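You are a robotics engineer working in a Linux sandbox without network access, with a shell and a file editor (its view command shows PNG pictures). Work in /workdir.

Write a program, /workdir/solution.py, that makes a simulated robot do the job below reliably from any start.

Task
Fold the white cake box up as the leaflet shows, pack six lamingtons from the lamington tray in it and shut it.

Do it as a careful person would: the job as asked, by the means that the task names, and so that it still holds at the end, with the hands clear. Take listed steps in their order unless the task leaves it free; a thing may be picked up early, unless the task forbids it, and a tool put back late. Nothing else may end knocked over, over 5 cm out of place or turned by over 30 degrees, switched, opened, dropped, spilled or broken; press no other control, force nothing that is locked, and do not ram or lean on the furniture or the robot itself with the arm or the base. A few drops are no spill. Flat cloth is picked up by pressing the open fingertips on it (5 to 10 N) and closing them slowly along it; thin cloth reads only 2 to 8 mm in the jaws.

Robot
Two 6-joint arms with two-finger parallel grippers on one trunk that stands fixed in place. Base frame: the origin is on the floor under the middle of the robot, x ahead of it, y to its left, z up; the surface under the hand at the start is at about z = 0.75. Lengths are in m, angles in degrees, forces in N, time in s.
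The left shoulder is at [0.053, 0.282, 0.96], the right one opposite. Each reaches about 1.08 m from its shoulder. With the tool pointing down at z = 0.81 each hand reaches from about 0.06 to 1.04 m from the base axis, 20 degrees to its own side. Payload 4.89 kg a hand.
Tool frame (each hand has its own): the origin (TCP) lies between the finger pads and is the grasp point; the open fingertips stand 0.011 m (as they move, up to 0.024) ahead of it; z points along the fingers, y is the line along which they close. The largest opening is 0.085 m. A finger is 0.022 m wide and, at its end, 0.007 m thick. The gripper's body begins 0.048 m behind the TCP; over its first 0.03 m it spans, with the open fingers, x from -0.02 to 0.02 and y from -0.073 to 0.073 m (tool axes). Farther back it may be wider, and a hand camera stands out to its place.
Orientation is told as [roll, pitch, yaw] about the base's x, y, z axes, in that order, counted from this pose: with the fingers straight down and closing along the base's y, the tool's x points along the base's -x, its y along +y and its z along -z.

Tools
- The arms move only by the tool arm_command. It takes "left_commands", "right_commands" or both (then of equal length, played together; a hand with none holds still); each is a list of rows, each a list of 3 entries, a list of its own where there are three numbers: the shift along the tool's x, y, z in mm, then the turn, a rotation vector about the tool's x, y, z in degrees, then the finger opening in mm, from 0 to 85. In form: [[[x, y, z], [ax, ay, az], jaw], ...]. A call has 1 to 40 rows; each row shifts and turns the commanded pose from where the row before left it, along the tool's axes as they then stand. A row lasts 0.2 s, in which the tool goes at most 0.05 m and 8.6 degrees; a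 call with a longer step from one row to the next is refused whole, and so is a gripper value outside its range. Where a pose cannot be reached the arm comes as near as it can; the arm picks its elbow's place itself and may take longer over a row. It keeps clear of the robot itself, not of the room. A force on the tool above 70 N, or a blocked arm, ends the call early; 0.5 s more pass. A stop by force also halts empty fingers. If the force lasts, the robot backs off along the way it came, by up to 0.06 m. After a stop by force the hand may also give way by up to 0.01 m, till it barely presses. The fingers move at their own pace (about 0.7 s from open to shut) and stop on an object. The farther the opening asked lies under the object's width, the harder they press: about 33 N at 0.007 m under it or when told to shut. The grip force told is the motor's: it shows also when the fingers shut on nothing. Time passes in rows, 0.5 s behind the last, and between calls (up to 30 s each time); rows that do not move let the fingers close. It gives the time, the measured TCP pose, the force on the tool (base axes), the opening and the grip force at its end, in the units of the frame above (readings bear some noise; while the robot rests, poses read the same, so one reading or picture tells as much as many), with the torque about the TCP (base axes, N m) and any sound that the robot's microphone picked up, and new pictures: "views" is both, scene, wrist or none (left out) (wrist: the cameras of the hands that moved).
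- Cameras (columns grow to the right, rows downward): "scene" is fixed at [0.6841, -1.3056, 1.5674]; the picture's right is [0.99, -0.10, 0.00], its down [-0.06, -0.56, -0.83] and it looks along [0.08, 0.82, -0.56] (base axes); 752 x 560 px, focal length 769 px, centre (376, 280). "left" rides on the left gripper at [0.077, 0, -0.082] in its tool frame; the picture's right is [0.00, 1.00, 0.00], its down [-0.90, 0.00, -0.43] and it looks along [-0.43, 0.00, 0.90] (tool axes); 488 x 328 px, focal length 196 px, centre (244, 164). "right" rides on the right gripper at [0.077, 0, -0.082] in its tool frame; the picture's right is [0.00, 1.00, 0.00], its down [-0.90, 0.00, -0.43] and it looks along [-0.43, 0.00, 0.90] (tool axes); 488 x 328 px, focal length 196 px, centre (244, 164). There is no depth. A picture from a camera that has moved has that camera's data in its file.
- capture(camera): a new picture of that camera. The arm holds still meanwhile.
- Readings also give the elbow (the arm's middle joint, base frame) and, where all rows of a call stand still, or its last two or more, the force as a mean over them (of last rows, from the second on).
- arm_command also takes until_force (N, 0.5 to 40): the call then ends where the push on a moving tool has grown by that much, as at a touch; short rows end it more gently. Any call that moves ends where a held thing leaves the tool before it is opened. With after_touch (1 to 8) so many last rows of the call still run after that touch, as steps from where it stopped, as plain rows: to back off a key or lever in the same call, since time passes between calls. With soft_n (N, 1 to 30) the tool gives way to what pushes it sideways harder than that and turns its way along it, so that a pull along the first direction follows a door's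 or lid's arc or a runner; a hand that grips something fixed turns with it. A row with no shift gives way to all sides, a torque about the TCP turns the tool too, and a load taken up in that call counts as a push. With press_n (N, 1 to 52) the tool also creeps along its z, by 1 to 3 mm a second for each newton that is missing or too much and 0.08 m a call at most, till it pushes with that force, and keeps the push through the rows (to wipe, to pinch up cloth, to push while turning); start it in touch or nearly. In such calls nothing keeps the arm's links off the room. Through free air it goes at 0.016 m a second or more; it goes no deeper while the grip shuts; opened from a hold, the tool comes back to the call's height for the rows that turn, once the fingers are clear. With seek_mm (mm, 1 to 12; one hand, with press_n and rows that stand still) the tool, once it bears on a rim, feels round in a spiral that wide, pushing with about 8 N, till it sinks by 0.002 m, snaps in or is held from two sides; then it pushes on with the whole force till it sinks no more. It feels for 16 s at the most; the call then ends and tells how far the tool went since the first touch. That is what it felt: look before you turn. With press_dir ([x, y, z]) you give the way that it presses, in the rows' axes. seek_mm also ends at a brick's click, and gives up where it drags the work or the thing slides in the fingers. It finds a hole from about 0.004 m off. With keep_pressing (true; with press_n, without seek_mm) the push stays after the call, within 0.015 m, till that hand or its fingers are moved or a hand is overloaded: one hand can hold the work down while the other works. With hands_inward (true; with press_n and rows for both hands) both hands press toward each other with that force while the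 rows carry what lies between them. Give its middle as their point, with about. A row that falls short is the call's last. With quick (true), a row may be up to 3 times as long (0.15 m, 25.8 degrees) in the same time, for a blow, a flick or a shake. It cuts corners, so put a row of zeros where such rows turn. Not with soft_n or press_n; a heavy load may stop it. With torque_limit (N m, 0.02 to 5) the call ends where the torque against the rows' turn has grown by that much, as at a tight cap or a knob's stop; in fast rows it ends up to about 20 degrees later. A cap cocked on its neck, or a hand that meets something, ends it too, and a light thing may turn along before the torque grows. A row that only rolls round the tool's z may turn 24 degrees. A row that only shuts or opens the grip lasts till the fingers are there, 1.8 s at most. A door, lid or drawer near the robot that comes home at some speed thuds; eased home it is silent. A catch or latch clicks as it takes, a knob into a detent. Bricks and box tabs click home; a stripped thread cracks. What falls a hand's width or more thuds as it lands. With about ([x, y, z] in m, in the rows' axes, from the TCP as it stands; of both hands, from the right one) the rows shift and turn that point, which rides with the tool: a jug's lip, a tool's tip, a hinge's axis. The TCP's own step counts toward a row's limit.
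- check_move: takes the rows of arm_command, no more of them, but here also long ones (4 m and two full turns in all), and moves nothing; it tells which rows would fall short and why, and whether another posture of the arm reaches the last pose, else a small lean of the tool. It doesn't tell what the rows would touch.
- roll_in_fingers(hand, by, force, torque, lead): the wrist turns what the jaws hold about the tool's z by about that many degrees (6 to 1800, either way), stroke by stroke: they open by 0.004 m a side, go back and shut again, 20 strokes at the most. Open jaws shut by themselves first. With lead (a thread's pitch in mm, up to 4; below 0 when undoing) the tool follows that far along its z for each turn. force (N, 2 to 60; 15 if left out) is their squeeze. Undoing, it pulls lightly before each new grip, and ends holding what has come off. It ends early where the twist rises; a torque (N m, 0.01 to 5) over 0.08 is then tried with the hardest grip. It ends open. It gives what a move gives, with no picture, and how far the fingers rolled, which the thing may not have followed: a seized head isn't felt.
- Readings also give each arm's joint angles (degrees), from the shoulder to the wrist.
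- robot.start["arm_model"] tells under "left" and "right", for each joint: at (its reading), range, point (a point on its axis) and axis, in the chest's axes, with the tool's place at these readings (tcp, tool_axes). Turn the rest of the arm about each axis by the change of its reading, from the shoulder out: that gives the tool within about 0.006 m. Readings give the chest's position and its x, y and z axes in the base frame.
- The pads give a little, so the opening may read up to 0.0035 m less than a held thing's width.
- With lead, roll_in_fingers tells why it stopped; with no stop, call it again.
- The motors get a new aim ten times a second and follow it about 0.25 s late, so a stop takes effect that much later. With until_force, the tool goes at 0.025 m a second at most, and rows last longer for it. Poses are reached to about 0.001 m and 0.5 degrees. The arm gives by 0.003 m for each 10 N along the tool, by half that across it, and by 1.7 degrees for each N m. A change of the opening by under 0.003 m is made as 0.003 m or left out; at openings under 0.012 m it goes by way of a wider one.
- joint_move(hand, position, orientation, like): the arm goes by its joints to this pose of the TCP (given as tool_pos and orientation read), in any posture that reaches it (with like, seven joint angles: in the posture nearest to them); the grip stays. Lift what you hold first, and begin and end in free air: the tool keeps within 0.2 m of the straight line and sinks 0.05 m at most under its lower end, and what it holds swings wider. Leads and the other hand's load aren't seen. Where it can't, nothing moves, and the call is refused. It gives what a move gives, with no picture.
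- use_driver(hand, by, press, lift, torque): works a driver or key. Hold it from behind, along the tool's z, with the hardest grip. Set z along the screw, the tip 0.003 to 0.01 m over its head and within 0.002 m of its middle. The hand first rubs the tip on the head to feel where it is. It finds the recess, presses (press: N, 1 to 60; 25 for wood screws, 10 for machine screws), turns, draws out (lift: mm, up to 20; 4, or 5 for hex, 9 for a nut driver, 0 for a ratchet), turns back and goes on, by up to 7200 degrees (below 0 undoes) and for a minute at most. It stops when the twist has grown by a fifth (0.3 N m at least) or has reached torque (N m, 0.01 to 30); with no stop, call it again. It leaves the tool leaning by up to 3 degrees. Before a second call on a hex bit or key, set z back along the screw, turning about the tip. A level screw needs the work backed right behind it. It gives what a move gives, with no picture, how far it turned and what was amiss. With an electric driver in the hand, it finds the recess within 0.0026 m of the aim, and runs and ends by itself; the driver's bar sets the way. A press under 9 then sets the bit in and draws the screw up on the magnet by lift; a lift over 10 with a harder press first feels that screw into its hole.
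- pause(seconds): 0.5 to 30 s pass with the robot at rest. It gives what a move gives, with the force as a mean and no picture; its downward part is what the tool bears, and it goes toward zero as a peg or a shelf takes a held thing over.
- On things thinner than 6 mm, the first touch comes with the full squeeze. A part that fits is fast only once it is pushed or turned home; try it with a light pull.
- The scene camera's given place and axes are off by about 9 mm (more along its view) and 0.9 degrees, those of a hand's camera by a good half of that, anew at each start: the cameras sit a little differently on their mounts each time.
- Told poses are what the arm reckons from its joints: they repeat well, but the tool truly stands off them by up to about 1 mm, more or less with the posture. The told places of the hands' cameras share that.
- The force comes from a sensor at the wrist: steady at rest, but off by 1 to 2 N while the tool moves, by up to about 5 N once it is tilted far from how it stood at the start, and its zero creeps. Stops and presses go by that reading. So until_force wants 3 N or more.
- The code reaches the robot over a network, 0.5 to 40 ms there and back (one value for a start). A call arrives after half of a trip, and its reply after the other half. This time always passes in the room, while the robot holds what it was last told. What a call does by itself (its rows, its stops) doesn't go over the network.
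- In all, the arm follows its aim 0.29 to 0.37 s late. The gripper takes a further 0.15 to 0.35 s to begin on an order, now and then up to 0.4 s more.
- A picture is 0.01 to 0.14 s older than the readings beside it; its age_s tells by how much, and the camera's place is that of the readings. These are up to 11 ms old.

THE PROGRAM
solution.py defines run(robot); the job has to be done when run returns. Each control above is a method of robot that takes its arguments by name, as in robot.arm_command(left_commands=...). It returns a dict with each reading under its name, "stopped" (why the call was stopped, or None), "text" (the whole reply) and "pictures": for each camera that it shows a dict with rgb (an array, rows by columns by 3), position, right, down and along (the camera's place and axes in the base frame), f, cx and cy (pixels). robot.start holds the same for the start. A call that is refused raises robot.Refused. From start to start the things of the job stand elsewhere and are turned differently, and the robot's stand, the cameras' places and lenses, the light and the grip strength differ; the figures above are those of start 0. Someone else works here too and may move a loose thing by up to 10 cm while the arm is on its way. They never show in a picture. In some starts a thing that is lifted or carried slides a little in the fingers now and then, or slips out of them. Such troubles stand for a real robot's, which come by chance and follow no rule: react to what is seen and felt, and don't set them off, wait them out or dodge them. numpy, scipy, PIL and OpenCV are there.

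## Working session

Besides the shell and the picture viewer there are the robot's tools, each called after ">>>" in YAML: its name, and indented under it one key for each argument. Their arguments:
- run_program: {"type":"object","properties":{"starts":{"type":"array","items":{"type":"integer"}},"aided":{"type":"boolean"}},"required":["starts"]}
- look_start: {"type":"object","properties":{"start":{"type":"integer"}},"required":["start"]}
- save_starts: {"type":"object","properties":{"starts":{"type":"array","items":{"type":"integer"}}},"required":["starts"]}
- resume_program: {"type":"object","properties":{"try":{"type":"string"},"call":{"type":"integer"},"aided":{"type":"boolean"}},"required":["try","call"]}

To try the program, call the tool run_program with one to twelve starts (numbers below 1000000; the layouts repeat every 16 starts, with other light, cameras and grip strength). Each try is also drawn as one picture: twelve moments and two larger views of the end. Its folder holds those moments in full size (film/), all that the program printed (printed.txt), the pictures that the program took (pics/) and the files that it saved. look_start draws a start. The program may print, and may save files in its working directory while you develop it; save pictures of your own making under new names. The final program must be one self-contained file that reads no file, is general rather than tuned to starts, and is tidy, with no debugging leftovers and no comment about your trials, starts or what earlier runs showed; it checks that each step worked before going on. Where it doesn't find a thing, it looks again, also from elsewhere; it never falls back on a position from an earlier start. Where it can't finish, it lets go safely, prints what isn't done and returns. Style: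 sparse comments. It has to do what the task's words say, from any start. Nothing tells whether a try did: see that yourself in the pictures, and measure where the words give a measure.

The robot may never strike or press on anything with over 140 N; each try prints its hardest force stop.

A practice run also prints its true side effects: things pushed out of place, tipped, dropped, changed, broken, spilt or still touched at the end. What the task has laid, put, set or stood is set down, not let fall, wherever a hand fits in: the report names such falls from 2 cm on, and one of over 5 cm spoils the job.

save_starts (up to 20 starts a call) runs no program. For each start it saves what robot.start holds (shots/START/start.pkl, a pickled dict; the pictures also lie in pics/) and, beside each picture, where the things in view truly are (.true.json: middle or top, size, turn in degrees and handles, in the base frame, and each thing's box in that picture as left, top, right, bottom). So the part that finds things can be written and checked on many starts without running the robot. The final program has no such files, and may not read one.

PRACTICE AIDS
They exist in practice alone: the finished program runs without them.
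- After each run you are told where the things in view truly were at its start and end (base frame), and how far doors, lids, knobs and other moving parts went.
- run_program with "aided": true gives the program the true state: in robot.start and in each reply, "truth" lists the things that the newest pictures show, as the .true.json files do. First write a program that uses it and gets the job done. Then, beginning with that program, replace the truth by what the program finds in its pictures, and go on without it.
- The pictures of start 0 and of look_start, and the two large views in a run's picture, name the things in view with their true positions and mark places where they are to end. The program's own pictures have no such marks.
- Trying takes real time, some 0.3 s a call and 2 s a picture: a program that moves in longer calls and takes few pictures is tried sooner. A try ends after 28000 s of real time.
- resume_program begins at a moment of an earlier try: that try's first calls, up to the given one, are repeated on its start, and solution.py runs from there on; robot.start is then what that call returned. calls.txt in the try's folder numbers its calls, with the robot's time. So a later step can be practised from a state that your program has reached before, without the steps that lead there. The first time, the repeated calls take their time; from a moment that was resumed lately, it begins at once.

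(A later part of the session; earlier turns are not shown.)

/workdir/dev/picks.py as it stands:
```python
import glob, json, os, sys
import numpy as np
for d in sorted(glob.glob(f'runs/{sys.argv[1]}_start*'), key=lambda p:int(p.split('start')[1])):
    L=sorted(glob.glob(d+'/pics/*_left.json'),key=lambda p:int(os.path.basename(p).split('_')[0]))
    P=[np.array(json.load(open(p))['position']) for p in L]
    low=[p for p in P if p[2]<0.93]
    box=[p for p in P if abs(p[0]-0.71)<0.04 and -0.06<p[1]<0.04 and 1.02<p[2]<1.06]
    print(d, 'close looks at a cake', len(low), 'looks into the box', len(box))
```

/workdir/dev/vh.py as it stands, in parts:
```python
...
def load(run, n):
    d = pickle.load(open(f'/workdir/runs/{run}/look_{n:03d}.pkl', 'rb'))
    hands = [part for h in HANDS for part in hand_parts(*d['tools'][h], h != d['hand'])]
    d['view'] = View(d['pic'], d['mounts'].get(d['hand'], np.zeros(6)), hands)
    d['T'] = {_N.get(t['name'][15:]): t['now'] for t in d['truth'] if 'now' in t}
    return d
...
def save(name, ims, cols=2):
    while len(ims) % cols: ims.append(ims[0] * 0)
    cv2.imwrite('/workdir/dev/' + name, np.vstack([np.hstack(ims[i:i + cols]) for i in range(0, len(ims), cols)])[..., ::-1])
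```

>>> run_program:
  starts: [30612,41813,146,121,104,128,144,133]

```text
start 30612: the program ran to its end; ended at 795 s after 384 calls; force stops 0; side effects: none; picture: runs/075_start30612/film.png
truly, at the start (base frame, m): white cake box middle [0.718, -0.228, 0.751], turned -174.0 degrees; lamington middle [0.721, 0.114, 0.769], turned -10.0 degrees; white cake box inside top [0.719, -0.23, 0.753], turned -174.0 degrees; lamington middle [0.797, 0.104, 0.769], turned -4.0 degrees; lamington middle [0.787, 0.029, 0.769], turned -13.0 degrees; lamington middle [0.807, 0.179, 0.769], turned -11.0 degrees; lamington middle [0.732, 0.189, 0.769], turned -2.0 degrees; lamington middle [0.711, 0.039, 0.769], turned -5.0 degrees; white cake box right side middle [0.595, -0.241, 0.751], turned to 0.0 degrees (shut 90.0, open 0.0); white cake box right front ear middle [0.585, -0.142, 0.751], turned to -0.0 degrees (shut 90.0, open 0.0); lamington tray middle [0.759, 0.109, 0.756], turned -8.0 degrees; white cake box right back ear middle [0.605, -0.341, 0.751], turned to 0.0 degrees (shut 90.0, open 0.0); white cake box front wall middle [0.708, -0.127, 0.751], turned to -0.0 degrees (shut 90.0, open 0.0); white cake box back wall middle [0.729, -0.33, 0.751], turned to -0.0 degrees (shut 90.0, open 0.0); white cake box wall top middle [0.705, -0.096, 0.751], turned to -0.0 degrees (shut 90.0, open 0.0); white cake box inner wall middle [0.702, -0.066, 0.751], turned to -0.0 degrees (shut 90.0, open 0.0)
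truly, at the end (base frame, m): white cake box middle [0.708, -0.138, 0.751], turned 180.0 degrees; lamington tray middle [0.766, 0.109, 0.756], turned -9.0 degrees; white cake box back wall middle [0.708, -0.212, 0.779], turned to 89.7 degrees (shut 90.0, open 0.0); white cake box wall top middle [0.709, -0.067, 0.807], turned to 86.9 degrees (shut 90.0, open 0.0); white cake box front wall middle [0.709, -0.064, 0.779], turned to 89.5 degrees (shut 90.0, open 0.0); white cake box inner wall middle [0.709, -0.071, 0.78], turned to 92.3 degrees (shut 90.0, open 0.0); white cake box lid flap middle [0.709, -0.074, 0.781], turned to 88.7 degrees (shut 90.0, open 0.0); white cake box lid middle [0.708, -0.143, 0.805], turned to 91.5 degrees (shut 90.0, open 0.0); white cake box right lid wing middle [0.618, -0.14, 0.784], turned to 94.3 degrees (shut 90.0, open 0.0); white cake box right side middle [0.611, -0.137, 0.779], turned to 89.4 degrees (shut 90.0, open 0.0); white cake box left side middle [0.805, -0.138, 0.779], turned to 89.3 degrees (shut 90.0, open 0.0)
truly, parts that move: white cake box right side turns from 90 (shut) to 0 (open) degrees: 0 at the start, 0 to 134.3 on the way, 89.4 at the end; white cake box right front ear turns from 90 (shut) to 0 (open) degrees: -0 at the start, -0.3 to 152.6 on the way, 89.6 at the end; white cake box right back ear turns from 90 (shut) to 0 (open) degrees: 0 at the start, -0.3 to 152.8 on the way, 89.6 at the end; white cake box front wall turns from 90 (shut) to 0 (open) degrees: -0 at the start, -1 to 90.5 on the way, 89.5 at the end; white cake box back wall turns from 90 (shut) to 0 (open) degrees: -0 at the start, -0.3 to 90.4 on the way, 89.7 at the end; white cake box wall top turns from 90 (shut) to 0 (open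) degrees: -0 at the start, -0 to 97.1 on the way, 86.9 at the end; white cake box inner wall turns from 90 (shut) to 0 (open) degrees: -0 at the start, -0 to 109.6 on the way, 92.3 at the end; white cake box right lid wing turns from 90 (shut) to 0 (open) degrees: 0 at the start, 0 to 161.3 on the way, 94.3 at the end
The box is folded, packed and shut.

start 41813: the program ran to its end; ended at 804 s after 398 calls; force stops 0; side effects: none; picture: runs/075_start41813/film.png
truly, at the start (base frame, m): white cake box middle [0.721, -0.334, 0.751], turned 176.0 degrees; lamington middle [0.72, 0.104, 0.769], turned 132.0 degrees; white cake box inside top [0.721, -0.336, 0.753], turned 176.0 degrees; lamington middle [0.78, 0.15, 0.769], turned 123.0 degrees; lamington middle [0.706, -0.003, 0.769], turned 134.0 degrees; lamington middle [0.826, 0.09, 0.769], turned 131.0 degrees; lamington middle [0.66, 0.057, 0.769], turned 125.0 degrees; lamington middle [0.766, 0.044, 0.769], turned 126.0 degrees; white cake box right side middle [0.598, -0.326, 0.751], turned to 0.0 degrees (shut 90.0, open 0.0); white cake box right back ear middle [0.591, -0.426, 0.751], turned to 0.0 degrees (shut 90.0, open 0.0); white cake box right front ear middle [0.604, -0.226, 0.751], turned to -0.0 degrees (shut 90.0, open 0.0); white cake box back wall middle [0.715, -0.436, 0.751], turned to -0.0 degrees (shut 90.0, open 0.0); white cake box front wall middle [0.728, -0.233, 0.751], turned to -0.0 degrees (shut 90.0, open 0.0); white cake box right lid wing middle [0.596, -0.528, 0.751], turned to 0.0 degrees (shut 90.0, open 0.0); white cake box wall top middle [0.73, -0.202, 0.751], turned to -0.0 degrees (shut 90.0, open 0.0); lamington tray middle [0.743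, 0.074, 0.756], turned 128.0 degrees
truly, at the end (base frame, m): white cake box middle [0.711, -0.184, 0.751], turned -180.0 degrees; white cake box right back ear middle [0.643, -0.255, 0.779], turned to 89.6 degrees (shut 90.0, open 0.0); lamington tray middle [0.741, 0.076, 0.756], turned 129.0 degrees; white cake box back wall middle [0.711, -0.258, 0.779], turned to 89.8 degrees (shut 90.0, open 0.0); white cake box lid middle [0.711, -0.189, 0.806], turned to 90.4 degrees (shut 90.0, open 0.0); white cake box right lid wing middle [0.621, -0.186, 0.785], turned to 95.1 degrees (shut 90.0, open 0.0); white cake box right side middle [0.614, -0.184, 0.779], turned to 89.3 degrees (shut 90.0, open 0.0); white cake box wall top middle [0.711, -0.113, 0.807], turned to 86.8 degrees (shut 90.0, open 0.0); white cake box left side middle [0.808, -0.184, 0.779], turned to 89.2 degrees (shut 90.0, open 0.0); white cake box front wall middle [0.711, -0.11, 0.779], turned to 89.5 degrees (shut 90.0, open 0.0); white cake box inner wall middle [0.711, -0.117, 0.78], turned to 92.4 degrees (shut 90.0, open 0.0); white cake box lid flap middle [0.711, -0.12, 0.783], turned to 89.7 degrees (shut 90.0, open 0.0)
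truly, parts that move: white cake box right side turns from 90 (shut) to 0 (open) degrees: 0 at the start, 0 to 134.3 on the way, 89.3 at the end; white cake box right back ear turns from 90 (shut) to 0 (open) degrees: 0 at the start, -0.3 to 154.2 on the way, 89.6 at the end; white cake box right front ear turns from 90 (shut) to 0 (open) degrees: -0 at the start, -0.3 to 152 on the way, 89.6 at the end; white cake box back wall turns from 90 (shut) to 0 (open) degrees: -0 at the start, -0 to 90.4 on the way, 89.8 at the end; white cake box front wall turns from 90 (shut) to 0 (open) degrees: -0 at the start, -0.8 to 90.5 on the way, 89.5 at the end; white cake box right lid wing turns from 90 (shut) to 0 (open) degrees: 0 at the start, 0 to 162.6 on the way, 95.1 at the end; white cake box wall top turns from 90 (shut) to 0 (open) degrees: -0 at the start, -0 to 97.1 on the way, 86.8 at the end; white cake box lid turns from 90 (shut) to 0 (open) degrees: 0 at the start, -1.1 to 90.4 on the way, 90.4 at the end
The box is folded, packed and shut.

start 146: the program ran to its end; ended at 774 s after 387 calls; force stops 0; side effects: none; picture: runs/075_start146/film.png
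truly, at the start (base frame, m): white cake box middle [0.761, -0.157, 0.751], turned 157.0 degrees; lamington middle [0.832, 0.275, 0.769], turned -28.0 degrees; white cake box inside top [0.76, -0.159, 0.753], turned 157.0 degrees; lamington middle [0.769, 0.137, 0.769], turned -30.0 degrees; lamington middle [0.7, 0.169, 0.769], turned -22.0 degrees; lamington middle [0.8, 0.206, 0.769], turned -21.0 degrees; lamington middle [0.731, 0.238, 0.769], turned -27.0 degrees; lamington middle [0.763, 0.307, 0.769], turned -19.0 degrees; white cake box right back ear middle [0.607, -0.2, 0.751], turned to 0.0 degrees (shut 90.0, open 0.0); white cake box right side middle [0.647, -0.108, 0.751], turned to 0.0 degrees (shut 90.0, open 0.0); white cake box right lid wing middle [0.577, -0.298, 0.751], turned to 0.0 degrees (shut 90.0, open 0.0); white cake box right front ear middle [0.686, -0.016, 0.751], turned to -0.0 degrees (shut 90.0, open 0.0); lamington tray middle [0.766, 0.222, 0.756], turned -25.0 degrees; white cake box back wall middle [0.72, -0.251, 0.751], turned to -0.0 degrees (shut 90.0, open 0.0); white cake box lid middle [0.682, -0.34, 0.751], turned to 0.0 degrees (shut 90.0, open 0.0); white cake box front wall middle [0.801, -0.064, 0.751], turned to -0.0 degrees (shut 90.0, open 0.0)
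truly, at the end (base frame, m): white cake box middle [0.709, -0.085, 0.751], turned 180.0 degrees; lamington middle [0.765, -0.119, 0.768], turned -90.0 degrees; white cake box inside top [0.709, -0.087, 0.753], turned 180.0 degrees; lamington middle [0.709, -0.117, 0.768], turned -90.0 degrees; lamington middle [0.652, -0.119, 0.768], turned -90.0 degrees; lamington middle [0.766, -0.068, 0.768], turned -90.0 degrees; lamington middle [0.709, -0.068, 0.768], turned -90.0 degrees; lamington middle [0.652, -0.067, 0.768], turned -90.0 degrees; lamington tray middle [0.766, 0.222, 0.756], turned -25.0 degrees; white cake box wall top middle [0.709, -0.014, 0.807], turned to 86.7 degrees (shut 90.0, open 0.0); white cake box front wall middle [0.709, -0.011, 0.779], turned to 89.5 degrees (shut 90.0, open 0.0); white cake box lid flap middle [0.709, -0.022, 0.784], turned to 90.3 degrees (shut 90.0, open 0.0); white cake box inner wall middle [0.709, -0.018, 0.78], turned to 92.5 degrees (shut 90.0, open 0.0); white cake box right lid wing middle [0.619, -0.087, 0.786], turned to 94.6 degrees (shut 90.0, open 0.0); white cake box right side middle [0.612, -0.085, 0.779], turned to 89.8 degrees (shut 90.0, open 0.0); white cake box lid middle [0.709, -0.09, 0.807], turned to 89.8 degrees (shut 90.0, open 0.0)
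truly, parts that move: white cake box right back ear turns from 90 (shut) to 0 (open) degrees: 0 at the start, 0 to 151.9 on the way, 86.4 at the end; white cake box right side turns from 90 (shut) to 0 (open) degrees: 0 at the start, 0 to 134 on the way, 89.8 at the end; white cake box right lid wing turns from 90 (shut) to 0 (open) degrees: 0 at the start, 0 to 161.8 on the way, 94.6 at the end; white cake box right front ear turns from 90 (shut) to 0 (open) degrees: -0 at the start, -0 to 149.2 on the way, 89.6 at the end; white cake box back wall turns from 90 (shut) to 0 (open) degrees: -0 at the start, -0.2 to 90.4 on the way, 89.9 at the end; white cake box lid turns from 90 (shut) to 0 (open) degrees: 0 at the start, 0 to 89.8 on the way, 89.8 at the end; white cake box front wall turns from 90 (shut) to 0 (open) degrees: -0 at the start, -1 to 90.5 on the way, 89.5 at the end; white cake box lid flap turns from 90 (shut) to 0 (open) degrees: 0 at the start, 0 to 111.8 on the way, 90.3 at the end
The box is folded, packed and shut.

start 121: the program ran to its end; ended at 816 s after 401 calls; force stops 0; side effects: none; picture: runs/075_start121/film.png
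truly, at the start (base frame, m): white cake box middle [0.819, -0.327, 0.751], turned 164.0 degrees; lamington middle [0.818, 0.094, 0.769], turned -101.0 degrees; white cake box inside top [0.818, -0.329, 0.753], turned 164.0 degrees; lamington middle [0.881, 0.007, 0.769], turned -102.0 degrees; lamington middle [0.731, 0.03, 0.769], turned -104.0 degrees; lamington middle [0.743, 0.105, 0.769], turned -96.0 degrees; lamington middle [0.806, 0.019, 0.769], turned -95.0 degrees; lamington middle [0.893, 0.082, 0.769], turned -93.0 degrees; lamington tray middle [0.812, 0.056, 0.756], turned -99.0 degrees; white cake box right side middle [0.7, -0.292, 0.751], turned to 0.0 degrees (shut 90.0, open 0.0); white cake box right back ear middle [0.672, -0.388, 0.751], turned to 0.0 degrees (shut 90.0, open 0.0); white cake box right front ear middle [0.728, -0.196, 0.751], turned to -0.0 degrees (shut 90.0, open 0.0); white cake box right lid wing middle [0.654, -0.488, 0.751], turned to 0.0 degrees (shut 90.0, open 0.0)
truly, at the end (base frame, m): white cake box back wall middle [0.71, -0.228, 0.779], turned to 88.6 degrees (shut 90.0, open 0.0); lamington tray middle [0.815, 0.059, 0.756], turned -98.0 degrees; white cake box lid middle [0.711, -0.16, 0.807], turned to 91.4 degrees (shut 90.0, open 0.0); white cake box wall top middle [0.711, -0.083, 0.807], turned to 85.8 degrees (shut 90.0, open 0.0); white cake box right lid wing middle [0.621, -0.156, 0.786], turned to 96.8 degrees (shut 90.0, open 0.0); white cake box right side middle [0.614, -0.153, 0.779], turned to 90.1 degrees (shut 90.0, open 0.0); white cake box front wall middle [0.711, -0.079, 0.779], turned to 89.5 degrees (shut 90.0, open 0.0); white cake box inner wall middle [0.711, -0.087, 0.78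], turned to 93.4 degrees (shut 90.0, open 0.0); white cake box lid flap middle [0.711, -0.091, 0.783], turned to 88.6 degrees (shut 90.0, open 0.0); white cake box left lid wing middle [0.801, -0.157, 0.786], turned to 95.1 degrees (shut 90.0, open 0.0); white cake box left side middle [0.808, -0.154, 0.779], turned to 89.2 degrees (shut 90.0, open 0.0)
truly, parts that move: white cake box right side turns from 90 (shut) to 0 (open) degrees: 0 at the start, 0 to 136.7 on the way, 90.1 at the end; white cake box right back ear turns from 90 (shut) to 0 (open) degrees: 0 at the start, -4.2 to 153.2 on the way, 89.5 at the end; white cake box right front ear turns from 90 (shut) to 0 (open) degrees: -0 at the start, -4.2 to 152 on the way, 89.6 at the end; white cake box right lid wing turns from 90 (shut) to 0 (open) degrees: 0 at the start, 0 to 165.4 on the way, 96.8 at the end; white cake box lid turns from 90 (shut) to 0 (open) degrees: 0 at the start, -1.2 to 91.4 on the way, 91.4 at the end; white cake box back wall turns from 90 (shut) to 0 (open) degrees: -0 at the start, -0.1 to 90.4 on the way, 88.6 at the end; white cake box lid flap turns from 90 (shut) to 0 (open) degrees: 0 at the start, 0 to 112.3 on the way, 88.6 at the end; white cake box left lid wing turns from 90 (shut) to 0 (open) degrees: 0 at the start, 0 to 162.8 on the way, 95.1 at the end
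The box is folded, packed and shut.

start 104: the program ran to its end; ended at 833 s after 412 calls; force stops 0; side effects: none; picture: runs/075_start104/film.png
truly, at the start (base frame, m): white cake box middle [0.808, -0.034, 0.751], turned -152.0 degrees; lamington middle [0.839, 0.322, 0.769], turned 0.0 degrees; white cake box inside top [0.808, -0.035, 0.753], turned -152.0 degrees; lamington middle [0.758, 0.251, 0.769], turned -1.0 degrees; lamington middle [0.768, 0.403, 0.769], turned 2.0 degrees; lamington middle [0.834, 0.246, 0.769], turned -9.0 degrees; lamington middle [0.844, 0.398, 0.769], turned -7.0 degrees; lamington middle [0.763, 0.327, 0.769], turned -6.0 degrees; white cake box right front ear middle [0.651, -0.004, 0.751], turned to -0.0 degrees (shut 90.0, open 0.0); white cake box right side middle [0.698, -0.092, 0.751], turned to -0.0 degrees (shut 90.0, open 0.0); white cake box right back ear middle [0.745, -0.18, 0.751], turned to 0.0 degrees (shut 90.0, open 0.0); white cake box front wall middle [0.76, 0.056, 0.751], turned to -0.0 degrees (shut 90.0, open 0.0); white cake box wall top middle [0.745, 0.083, 0.751], turned to -0.0 degrees (shut 90.0, open 0.0); white cake box inner wall middle [0.731, 0.11, 0.751], turned to -0.0 degrees (shut 90.0, open 0.0); lamington tray middle [0.801, 0.324, 0.756], turned -4.0 degrees
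truly, at the end (base frame, m): white cake box middle [0.71, -0.082, 0.751], turned -180.0 degrees; lamington middle [0.767, -0.116, 0.768], turned 0.0 degrees; white cake box inside top [0.71, -0.083, 0.753], turned -180.0 degrees; lamington middle [0.711, -0.116, 0.768], turned 0.0 degrees; lamington middle [0.654, -0.115, 0.768], turned 0.0 degrees; lamington middle [0.766, -0.066, 0.768], turned 0.0 degrees; lamington middle [0.711, -0.064, 0.768], turned 1.0 degrees; lamington middle [0.654, -0.064, 0.768], turned 0.0 degrees; lamington tray middle [0.801, 0.324, 0.756], turned -4.0 degrees; white cake box wall top middle [0.71, -0.01, 0.807], turned to 86.2 degrees (shut 90.0, open 0.0); white cake box front wall middle [0.71, -0.007, 0.779], turned to 89.5 degrees (shut 90.0, open 0.0); white cake box inner wall middle [0.71, -0.014, 0.78], turned to 93.0 degrees (shut 90.0, open 0.0); white cake box lid flap middle [0.71, -0.018, 0.784], turned to 89.3 degrees (shut 90.0, open 0.0); white cake box right lid wing middle [0.62, -0.084, 0.786], turned to 96.5 degrees (shut 90.0, open 0.0); white cake box right side middle [0.613, -0.082, 0.779], turned to 89.7 degrees (shut 90.0, open 0.0); white cake box lid middle [0.71, -0.087, 0.807], turned to 90.6 degrees (shut 90.0, open 0.0)
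truly, parts that move: white cake box right front ear turns from 90 (shut) to 0 (open) degrees: -0 at the start, -1.1 to 150.6 on the way, 89.6 at the end; white cake box right side turns from 90 (shut) to 0 (open) degrees: -0 at the start, -3.1 to 134.8 on the way, 89.7 at the end; white cake box right back ear turns from 90 (shut) to 0 (open) degrees: 0 at the start, -1.1 to 153.5 on the way, 89.6 at the end; white cake box front wall turns from 90 (shut) to 0 (open) degrees: -0 at the start, -0.7 to 90.5 on the way, 89.5 at the end; white cake box wall top turns from 90 (shut) to 0 (open) degrees: -0 at the start, -0 to 97.1 on the way, 86.2 at the end; white cake box inner wall turns from 90 (shut) to 0 (open) degrees: -0 at the start, -0 to 109.2 on the way, 93 at the end; white cake box right lid wing turns from 90 (shut) to 0 (open) degrees: 0 at the start, -1.9 to 164.9 on the way, 96.5 at the end; white cake box left front ear turns from 90 (shut) to 0 (open) degrees: -0 at the start, -1 to 150.1 on the way, 89.6 at the end
The box is folded, packed and shut.

start 128: the program ran to its end; ended at 845 s after 414 calls; force stops 0; side effects: none; picture: runs/075_start128/film.png
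truly, at the start (base frame, m): white cake box middle [0.773, -0.33, 0.751], turned 144.0 degrees; lamington middle [0.76, 0.191, 0.769], turned 137.0 degrees; white cake box inside top [0.772, -0.331, 0.753], turned 144.0 degrees; lamington middle [0.727, 0.024, 0.769], turned 148.0 degrees; lamington middle [0.773, 0.084, 0.769], turned 140.0 degrees; lamington middle [0.713, 0.131, 0.769], turned 146.0 degrees; lamington middle [0.667, 0.071, 0.769], turned 139.0 degrees; lamington middle [0.82, 0.144, 0.769], turned 145.0 degrees; white cake box right back ear middle [0.614, -0.337, 0.751], turned to 0.0 degrees (shut 90.0, open 0.0); white cake box right lid wing middle [0.562, -0.425, 0.751], turned to 0.0 degrees (shut 90.0, open 0.0); white cake box right side middle [0.673, -0.256, 0.751], turned to 0.0 degrees (shut 90.0, open 0.0); white cake box back wall middle [0.712, -0.412, 0.751], turned to -0.0 degrees (shut 90.0, open 0.0); white cake box lid middle [0.655, -0.49, 0.751], turned to -0.0 degrees (shut 90.0, open 0.0); white cake box right front ear middle [0.733, -0.176, 0.751], turned to -0.0 degrees (shut 90.0, open 0.0); white cake box lid flap middle [0.601, -0.563, 0.751], turned to 0.0 degrees (shut 90.0, open 0.0); white cake box front wall middle [0.833, -0.248, 0.751], turned to -0.0 degrees (shut 90.0, open 0.0)
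truly, at the end (base frame, m): white cake box middle [0.709, -0.153, 0.751], turned -179.0 degrees; lamington tray middle [0.743, 0.11, 0.756], turned 143.0 degrees; white cake box back wall middle [0.71, -0.228, 0.779], turned to 89.3 degrees (shut 90.0, open 0.0); white cake box lid middle [0.709, -0.159, 0.806], turned to 90.8 degrees (shut 90.0, open 0.0); white cake box wall top middle [0.708, -0.082, 0.807], turned to 87.9 degrees (shut 90.0, open 0.0); white cake box right lid wing middle [0.619, -0.157, 0.786], turned to 94.2 degrees (shut 90.0, open 0.0); white cake box right side middle [0.613, -0.154, 0.779], turned to 89.7 degrees (shut 90.0, open 0.0); white cake box front wall middle [0.708, -0.079, 0.779], turned to 89.5 degrees (shut 90.0, open 0.0); white cake box inner wall middle [0.709, -0.086, 0.78], turned to 91.4 degrees (shut 90.0, open 0.0); white cake box lid flap middle [0.709, -0.09, 0.783], turned to 89.2 degrees (shut 90.0, open 0.0); white cake box left side middle [0.806, -0.152, 0.779], turned to 89.2 degrees (shut 90.0, open 0.0)
truly, parts that move: white cake box right back ear turns from 90 (shut) to 0 (open) degrees: 0 at the start, 0 to 153.6 on the way, 89.6 at the end; white cake box right lid wing turns from 90 (shut) to 0 (open) degrees: 0 at the start, 0 to 161.2 on the way, 94.2 at the end; white cake box right side turns from 90 (shut) to 0 (open) degrees: 0 at the start, 0 to 134.1 on the way, 89.7 at the end; white cake box back wall turns from 90 (shut) to 0 (open) degrees: -0 at the start, -0.2 to 90.4 on the way, 89.3 at the end; white cake box lid turns from 90 (shut) to 0 (open) degrees: -0 at the start, -1 to 90.8 on the way, 90.8 at the end; white cake box right front ear turns from 90 (shut) to 0 (open) degrees: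 -0 at the start, -0 to 150.3 on the way, 89.6 at the end; white cake box lid flap turns from 90 (shut) to 0 (open) degrees: 0 at the start, 0 to 111.5 on the way, 89.2 at the end; white cake box front wall turns from 90 (shut) to 0 (open) degrees: -0 at the start, -1 to 90.5 on the way, 89.5 at the end
The box is folded, packed and shut.

start 144: the program ran to its end; ended at 811 s after 408 calls; force stops 0; side effects: none; picture: runs/075_start144/film.png
truly, at the start (base frame, m): white cake box middle [0.773, -0.33, 0.751], turned 144.0 degrees; lamington middle [0.76, 0.191, 0.769], turned 137.0 degrees; white cake box inside top [0.772, -0.331, 0.753], turned 144.0 degrees; lamington middle [0.727, 0.024, 0.769], turned 148.0 degrees; lamington middle [0.773, 0.084, 0.769], turned 140.0 degrees; lamington middle [0.713, 0.131, 0.769], turned 146.0 degrees; lamington middle [0.667, 0.071, 0.769], turned 139.0 degrees; lamington middle [0.82, 0.144, 0.769], turned 145.0 degrees; white cake box back wall middle [0.712, -0.412, 0.751], turned to -0.0 degrees (shut 90.0, open 0.0); white cake box right back ear middle [0.614, -0.337, 0.751], turned to 0.0 degrees (shut 90.0, open 0.0); white cake box right side middle [0.673, -0.256, 0.751], turned to 0.0 degrees (shut 90.0, open 0.0); white cake box lid middle [0.655, -0.49, 0.751], turned to -0.0 degrees (shut 90.0, open 0.0); white cake box right lid wing middle [0.562, -0.425, 0.751], turned to 0.0 degrees (shut 90.0, open 0.0); lamington tray middle [0.743, 0.108, 0.756], turned 142.0 degrees; white cake box left back ear middle [0.813, -0.484, 0.751], turned to 0.0 degrees (shut 90.0, open 0.0); white cake box front wall middle [0.833, -0.248, 0.751], turned to -0.0 degrees (shut 90.0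, open 0.0)
truly, at the end (base frame, m): white cake box middle [0.709, -0.15, 0.751], turned -180.0 degrees; lamington tray middle [0.747, 0.114, 0.756], turned 142.0 degrees; white cake box back wall middle [0.709, -0.224, 0.779], turned to 89.8 degrees (shut 90.0, open 0.0); white cake box wall top middle [0.709, -0.078, 0.807], turned to 86.2 degrees (shut 90.0, open 0.0); white cake box lid middle [0.709, -0.155, 0.807], turned to 90.0 degrees (shut 90.0, open 0.0); white cake box right lid wing middle [0.619, -0.152, 0.786], turned to 94.9 degrees (shut 90.0, open 0.0); white cake box front wall middle [0.709, -0.075, 0.779], turned to 89.5 degrees (shut 90.0, open 0.0); white cake box right side middle [0.613, -0.15, 0.779], turned to 89.9 degrees (shut 90.0, open 0.0); white cake box inner wall middle [0.709, -0.082, 0.78], turned to 93.0 degrees (shut 90.0, open 0.0); white cake box lid flap middle [0.709, -0.086, 0.784], turned to 90.2 degrees (shut 90.0, open 0.0); white cake box left side middle [0.806, -0.149, 0.779], turned to 89.2 degrees (shut 90.0, open 0.0)
truly, parts that move: white cake box back wall turns from 90 (shut) to 0 (open) degrees: -0 at the start, -0.2 to 90.4 on the way, 89.8 at the end; white cake box right back ear turns from 90 (shut) to 0 (open) degrees: 0 at the start, -0.8 to 153.1 on the way, 89.6 at the end; white cake box right side turns from 90 (shut) to 0 (open) degrees: 0 at the start, 0 to 134.6 on the way, 89.9 at the end; white cake box lid turns from 90 (shut) to 0 (open) degrees: -0 at the start, -1.3 to 90 on the way, 90 at the end; white cake box right lid wing turns from 90 (shut) to 0 (open) degrees: 0 at the start, 0 to 162.2 on the way, 94.9 at the end; white cake box left back ear turns from 90 (shut) to 0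 (open) degrees: 0 at the start, -1.6 to 154.1 on the way, 89.6 at the end; white cake box front wall turns from 90 (shut) to 0 (open) degrees: -0 at the start, -1 to 90.5 on the way, 89.5 at the end; white cake box lid flap turns from 90 (shut) to 0 (open) degrees: 0 at the start, 0 to 112 on the way, 90.2 at the end
The box is folded, packed and shut.

start 133: the program ran to its end; ended at 790 s after 395 calls; force stops 0; side effects: none; picture: runs/075_start133/film.png
truly, at the start (base frame, m): white cake box middle [0.721, -0.334, 0.751], turned 176.0 degrees; lamington middle [0.72, 0.104, 0.769], turned 132.0 degrees; white cake box inside top [0.721, -0.336, 0.753], turned 176.0 degrees; lamington middle [0.78, 0.15, 0.769], turned 123.0 degrees; lamington middle [0.706, -0.003, 0.769], turned 134.0 degrees; lamington middle [0.826, 0.09, 0.769], turned 131.0 degrees; lamington middle [0.66, 0.057, 0.769], turned 125.0 degrees; lamington middle [0.766, 0.044, 0.769], turned 126.0 degrees; white cake box right back ear middle [0.591, -0.426, 0.751], turned to 0.0 degrees (shut 90.0, open 0.0); white cake box right side middle [0.598, -0.326, 0.751], turned to 0.0 degrees (shut 90.0, open 0.0); white cake box back wall middle [0.715, -0.436, 0.751], turned to -0.0 degrees (shut 90.0, open 0.0); white cake box right lid wing middle [0.596, -0.528, 0.751], turned to 0.0 degrees (shut 90.0, open 0.0); white cake box right front ear middle [0.604, -0.226, 0.751], turned to -0.0 degrees (shut 90.0, open 0.0); white cake box lid middle [0.709, -0.532, 0.751], turned to 0.0 degrees (shut 90.0, open 0.0); white cake box front wall middle [0.728, -0.233, 0.751], turned to -0.0 degrees (shut 90.0, open 0.0); white cake box wall top middle [0.73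, -0.202, 0.751], turned to -0.0 degrees (shut 90.0, open 0.0)
truly, at the end (base frame, m): white cake box middle [0.71, -0.18, 0.751], turned -180.0 degrees; lamington tray middle [0.748, 0.079, 0.756], turned 128.0 degrees; white cake box back wall middle [0.711, -0.255, 0.779], turned to 87.7 degrees (shut 90.0, open 0.0); white cake box lid middle [0.71, -0.187, 0.806], turned to 92.3 degrees (shut 90.0, open 0.0); white cake box right lid wing middle [0.62, -0.185, 0.786], turned to 93.5 degrees (shut 90.0, open 0.0); white cake box right side middle [0.614, -0.181, 0.779], turned to 89.7 degrees (shut 90.0, open 0.0); white cake box wall top middle [0.71, -0.109, 0.807], turned to 86.3 degrees (shut 90.0, open 0.0); white cake box left side middle [0.807, -0.18, 0.779], turned to 89.3 degrees (shut 90.0, open 0.0); white cake box front wall middle [0.71, -0.106, 0.779], turned to 89.5 degrees (shut 90.0, open 0.0); white cake box inner wall middle [0.71, -0.113, 0.78], turned to 92.9 degrees (shut 90.0, open 0.0); white cake box lid flap middle [0.71, -0.118, 0.783], turned to 87.4 degrees (shut 90.0, open 0.0)
truly, parts that move: white cake box right back ear turns from 90 (shut) to 0 (open) degrees: 0 at the start, -0.8 to 151.6 on the way, 89.5 at the end; white cake box right side turns from 90 (shut) to 0 (open) degrees: 0 at the start, 0 to 134.5 on the way, 89.7 at the end; white cake box back wall turns from 90 (shut) to 0 (open) degrees: -0 at the start, -0.1 to 90.4 on the way, 87.7 at the end; white cake box right lid wing turns from 90 (shut) to 0 (open) degrees: 0 at the start, 0 to 160.2 on the way, 93.5 at the end; white cake box right front ear turns from 90 (shut) to 0 (open) degrees: -0 at the start, -0.9 to 150.5 on the way, 89.6 at the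 end; white cake box lid turns from 90 (shut) to 0 (open) degrees: 0 at the start, -1 to 92.3 on the way, 92.3 at the end; white cake box front wall turns from 90 (shut) to 0 (open) degrees: -0 at the start, -1 to 90.5 on the way, 89.5 at the end; white cake box wall top turns from 90 (shut) to 0 (open) degrees: -0 at the start, -0 to 97 on the way, 86.3 at the end
The box is folded, packed and shut.
```

```bash
cd /workdir; cp solution.py dev/solution_075.py; cat > dev/proof.py <<'E'
import glob, json, os, sys
import numpy as np
from PIL import Image, ImageDraw
D=sorted(glob.glob(f'runs/{sys.argv[1]}_start*'), key=lambda p:int(p.split('start')[1]))
w,h=366,246
W=Image.new('RGB',(w*4,h*((len(D)+1)//2)),'white')
num=lambda p:int(os.path.basename(p).split('_')[0])
pos=lambda p:np.array(json.load(open(p[:-4]+'.json'))['position'])
for i,d in enumerate(D):
    L=sorted(glob.glob(d+'/pics/*_left.png'),key=num); R=sorted(glob.glob(d+'/pics/*_right.png'),key=num)
    cand=[p for p in L if abs(pos(p)[0]-0.71)<0.05 and -0.06<pos(p)[1]<0.04] or L
    for k,p in enumerate((cand[-1],R[-1])):
        im=Image.open(p).convert('RGB').resize((w,h)); ImageDraw.Draw(im).text((5,5),d.split('start')[1],fill='red')
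        W.paste(im,(w*(2*(i%2)+k),h*(i//2)))
W.save('/tmp/proof.png')
E
python3 dev/proof.py 075; python3 dev/picks.py 075
```

```text
runs/075_start104 close looks at a cake 7 looks into the box 8
runs/075_start121 close looks at a cake 6 looks into the box 7
runs/075_start128 close looks at a cake 6 looks into the box 7
runs/075_start133 close looks at a cake 6 looks into the box 7
runs/075_start144 close looks at a cake 6 looks into the box 7
runs/075_start146 close looks at a cake 7 looks into the box 8
runs/075_start30612 close looks at a cake 6 looks into the box 7
runs/075_start41813 close looks at a cake 6 looks into the box 7
```

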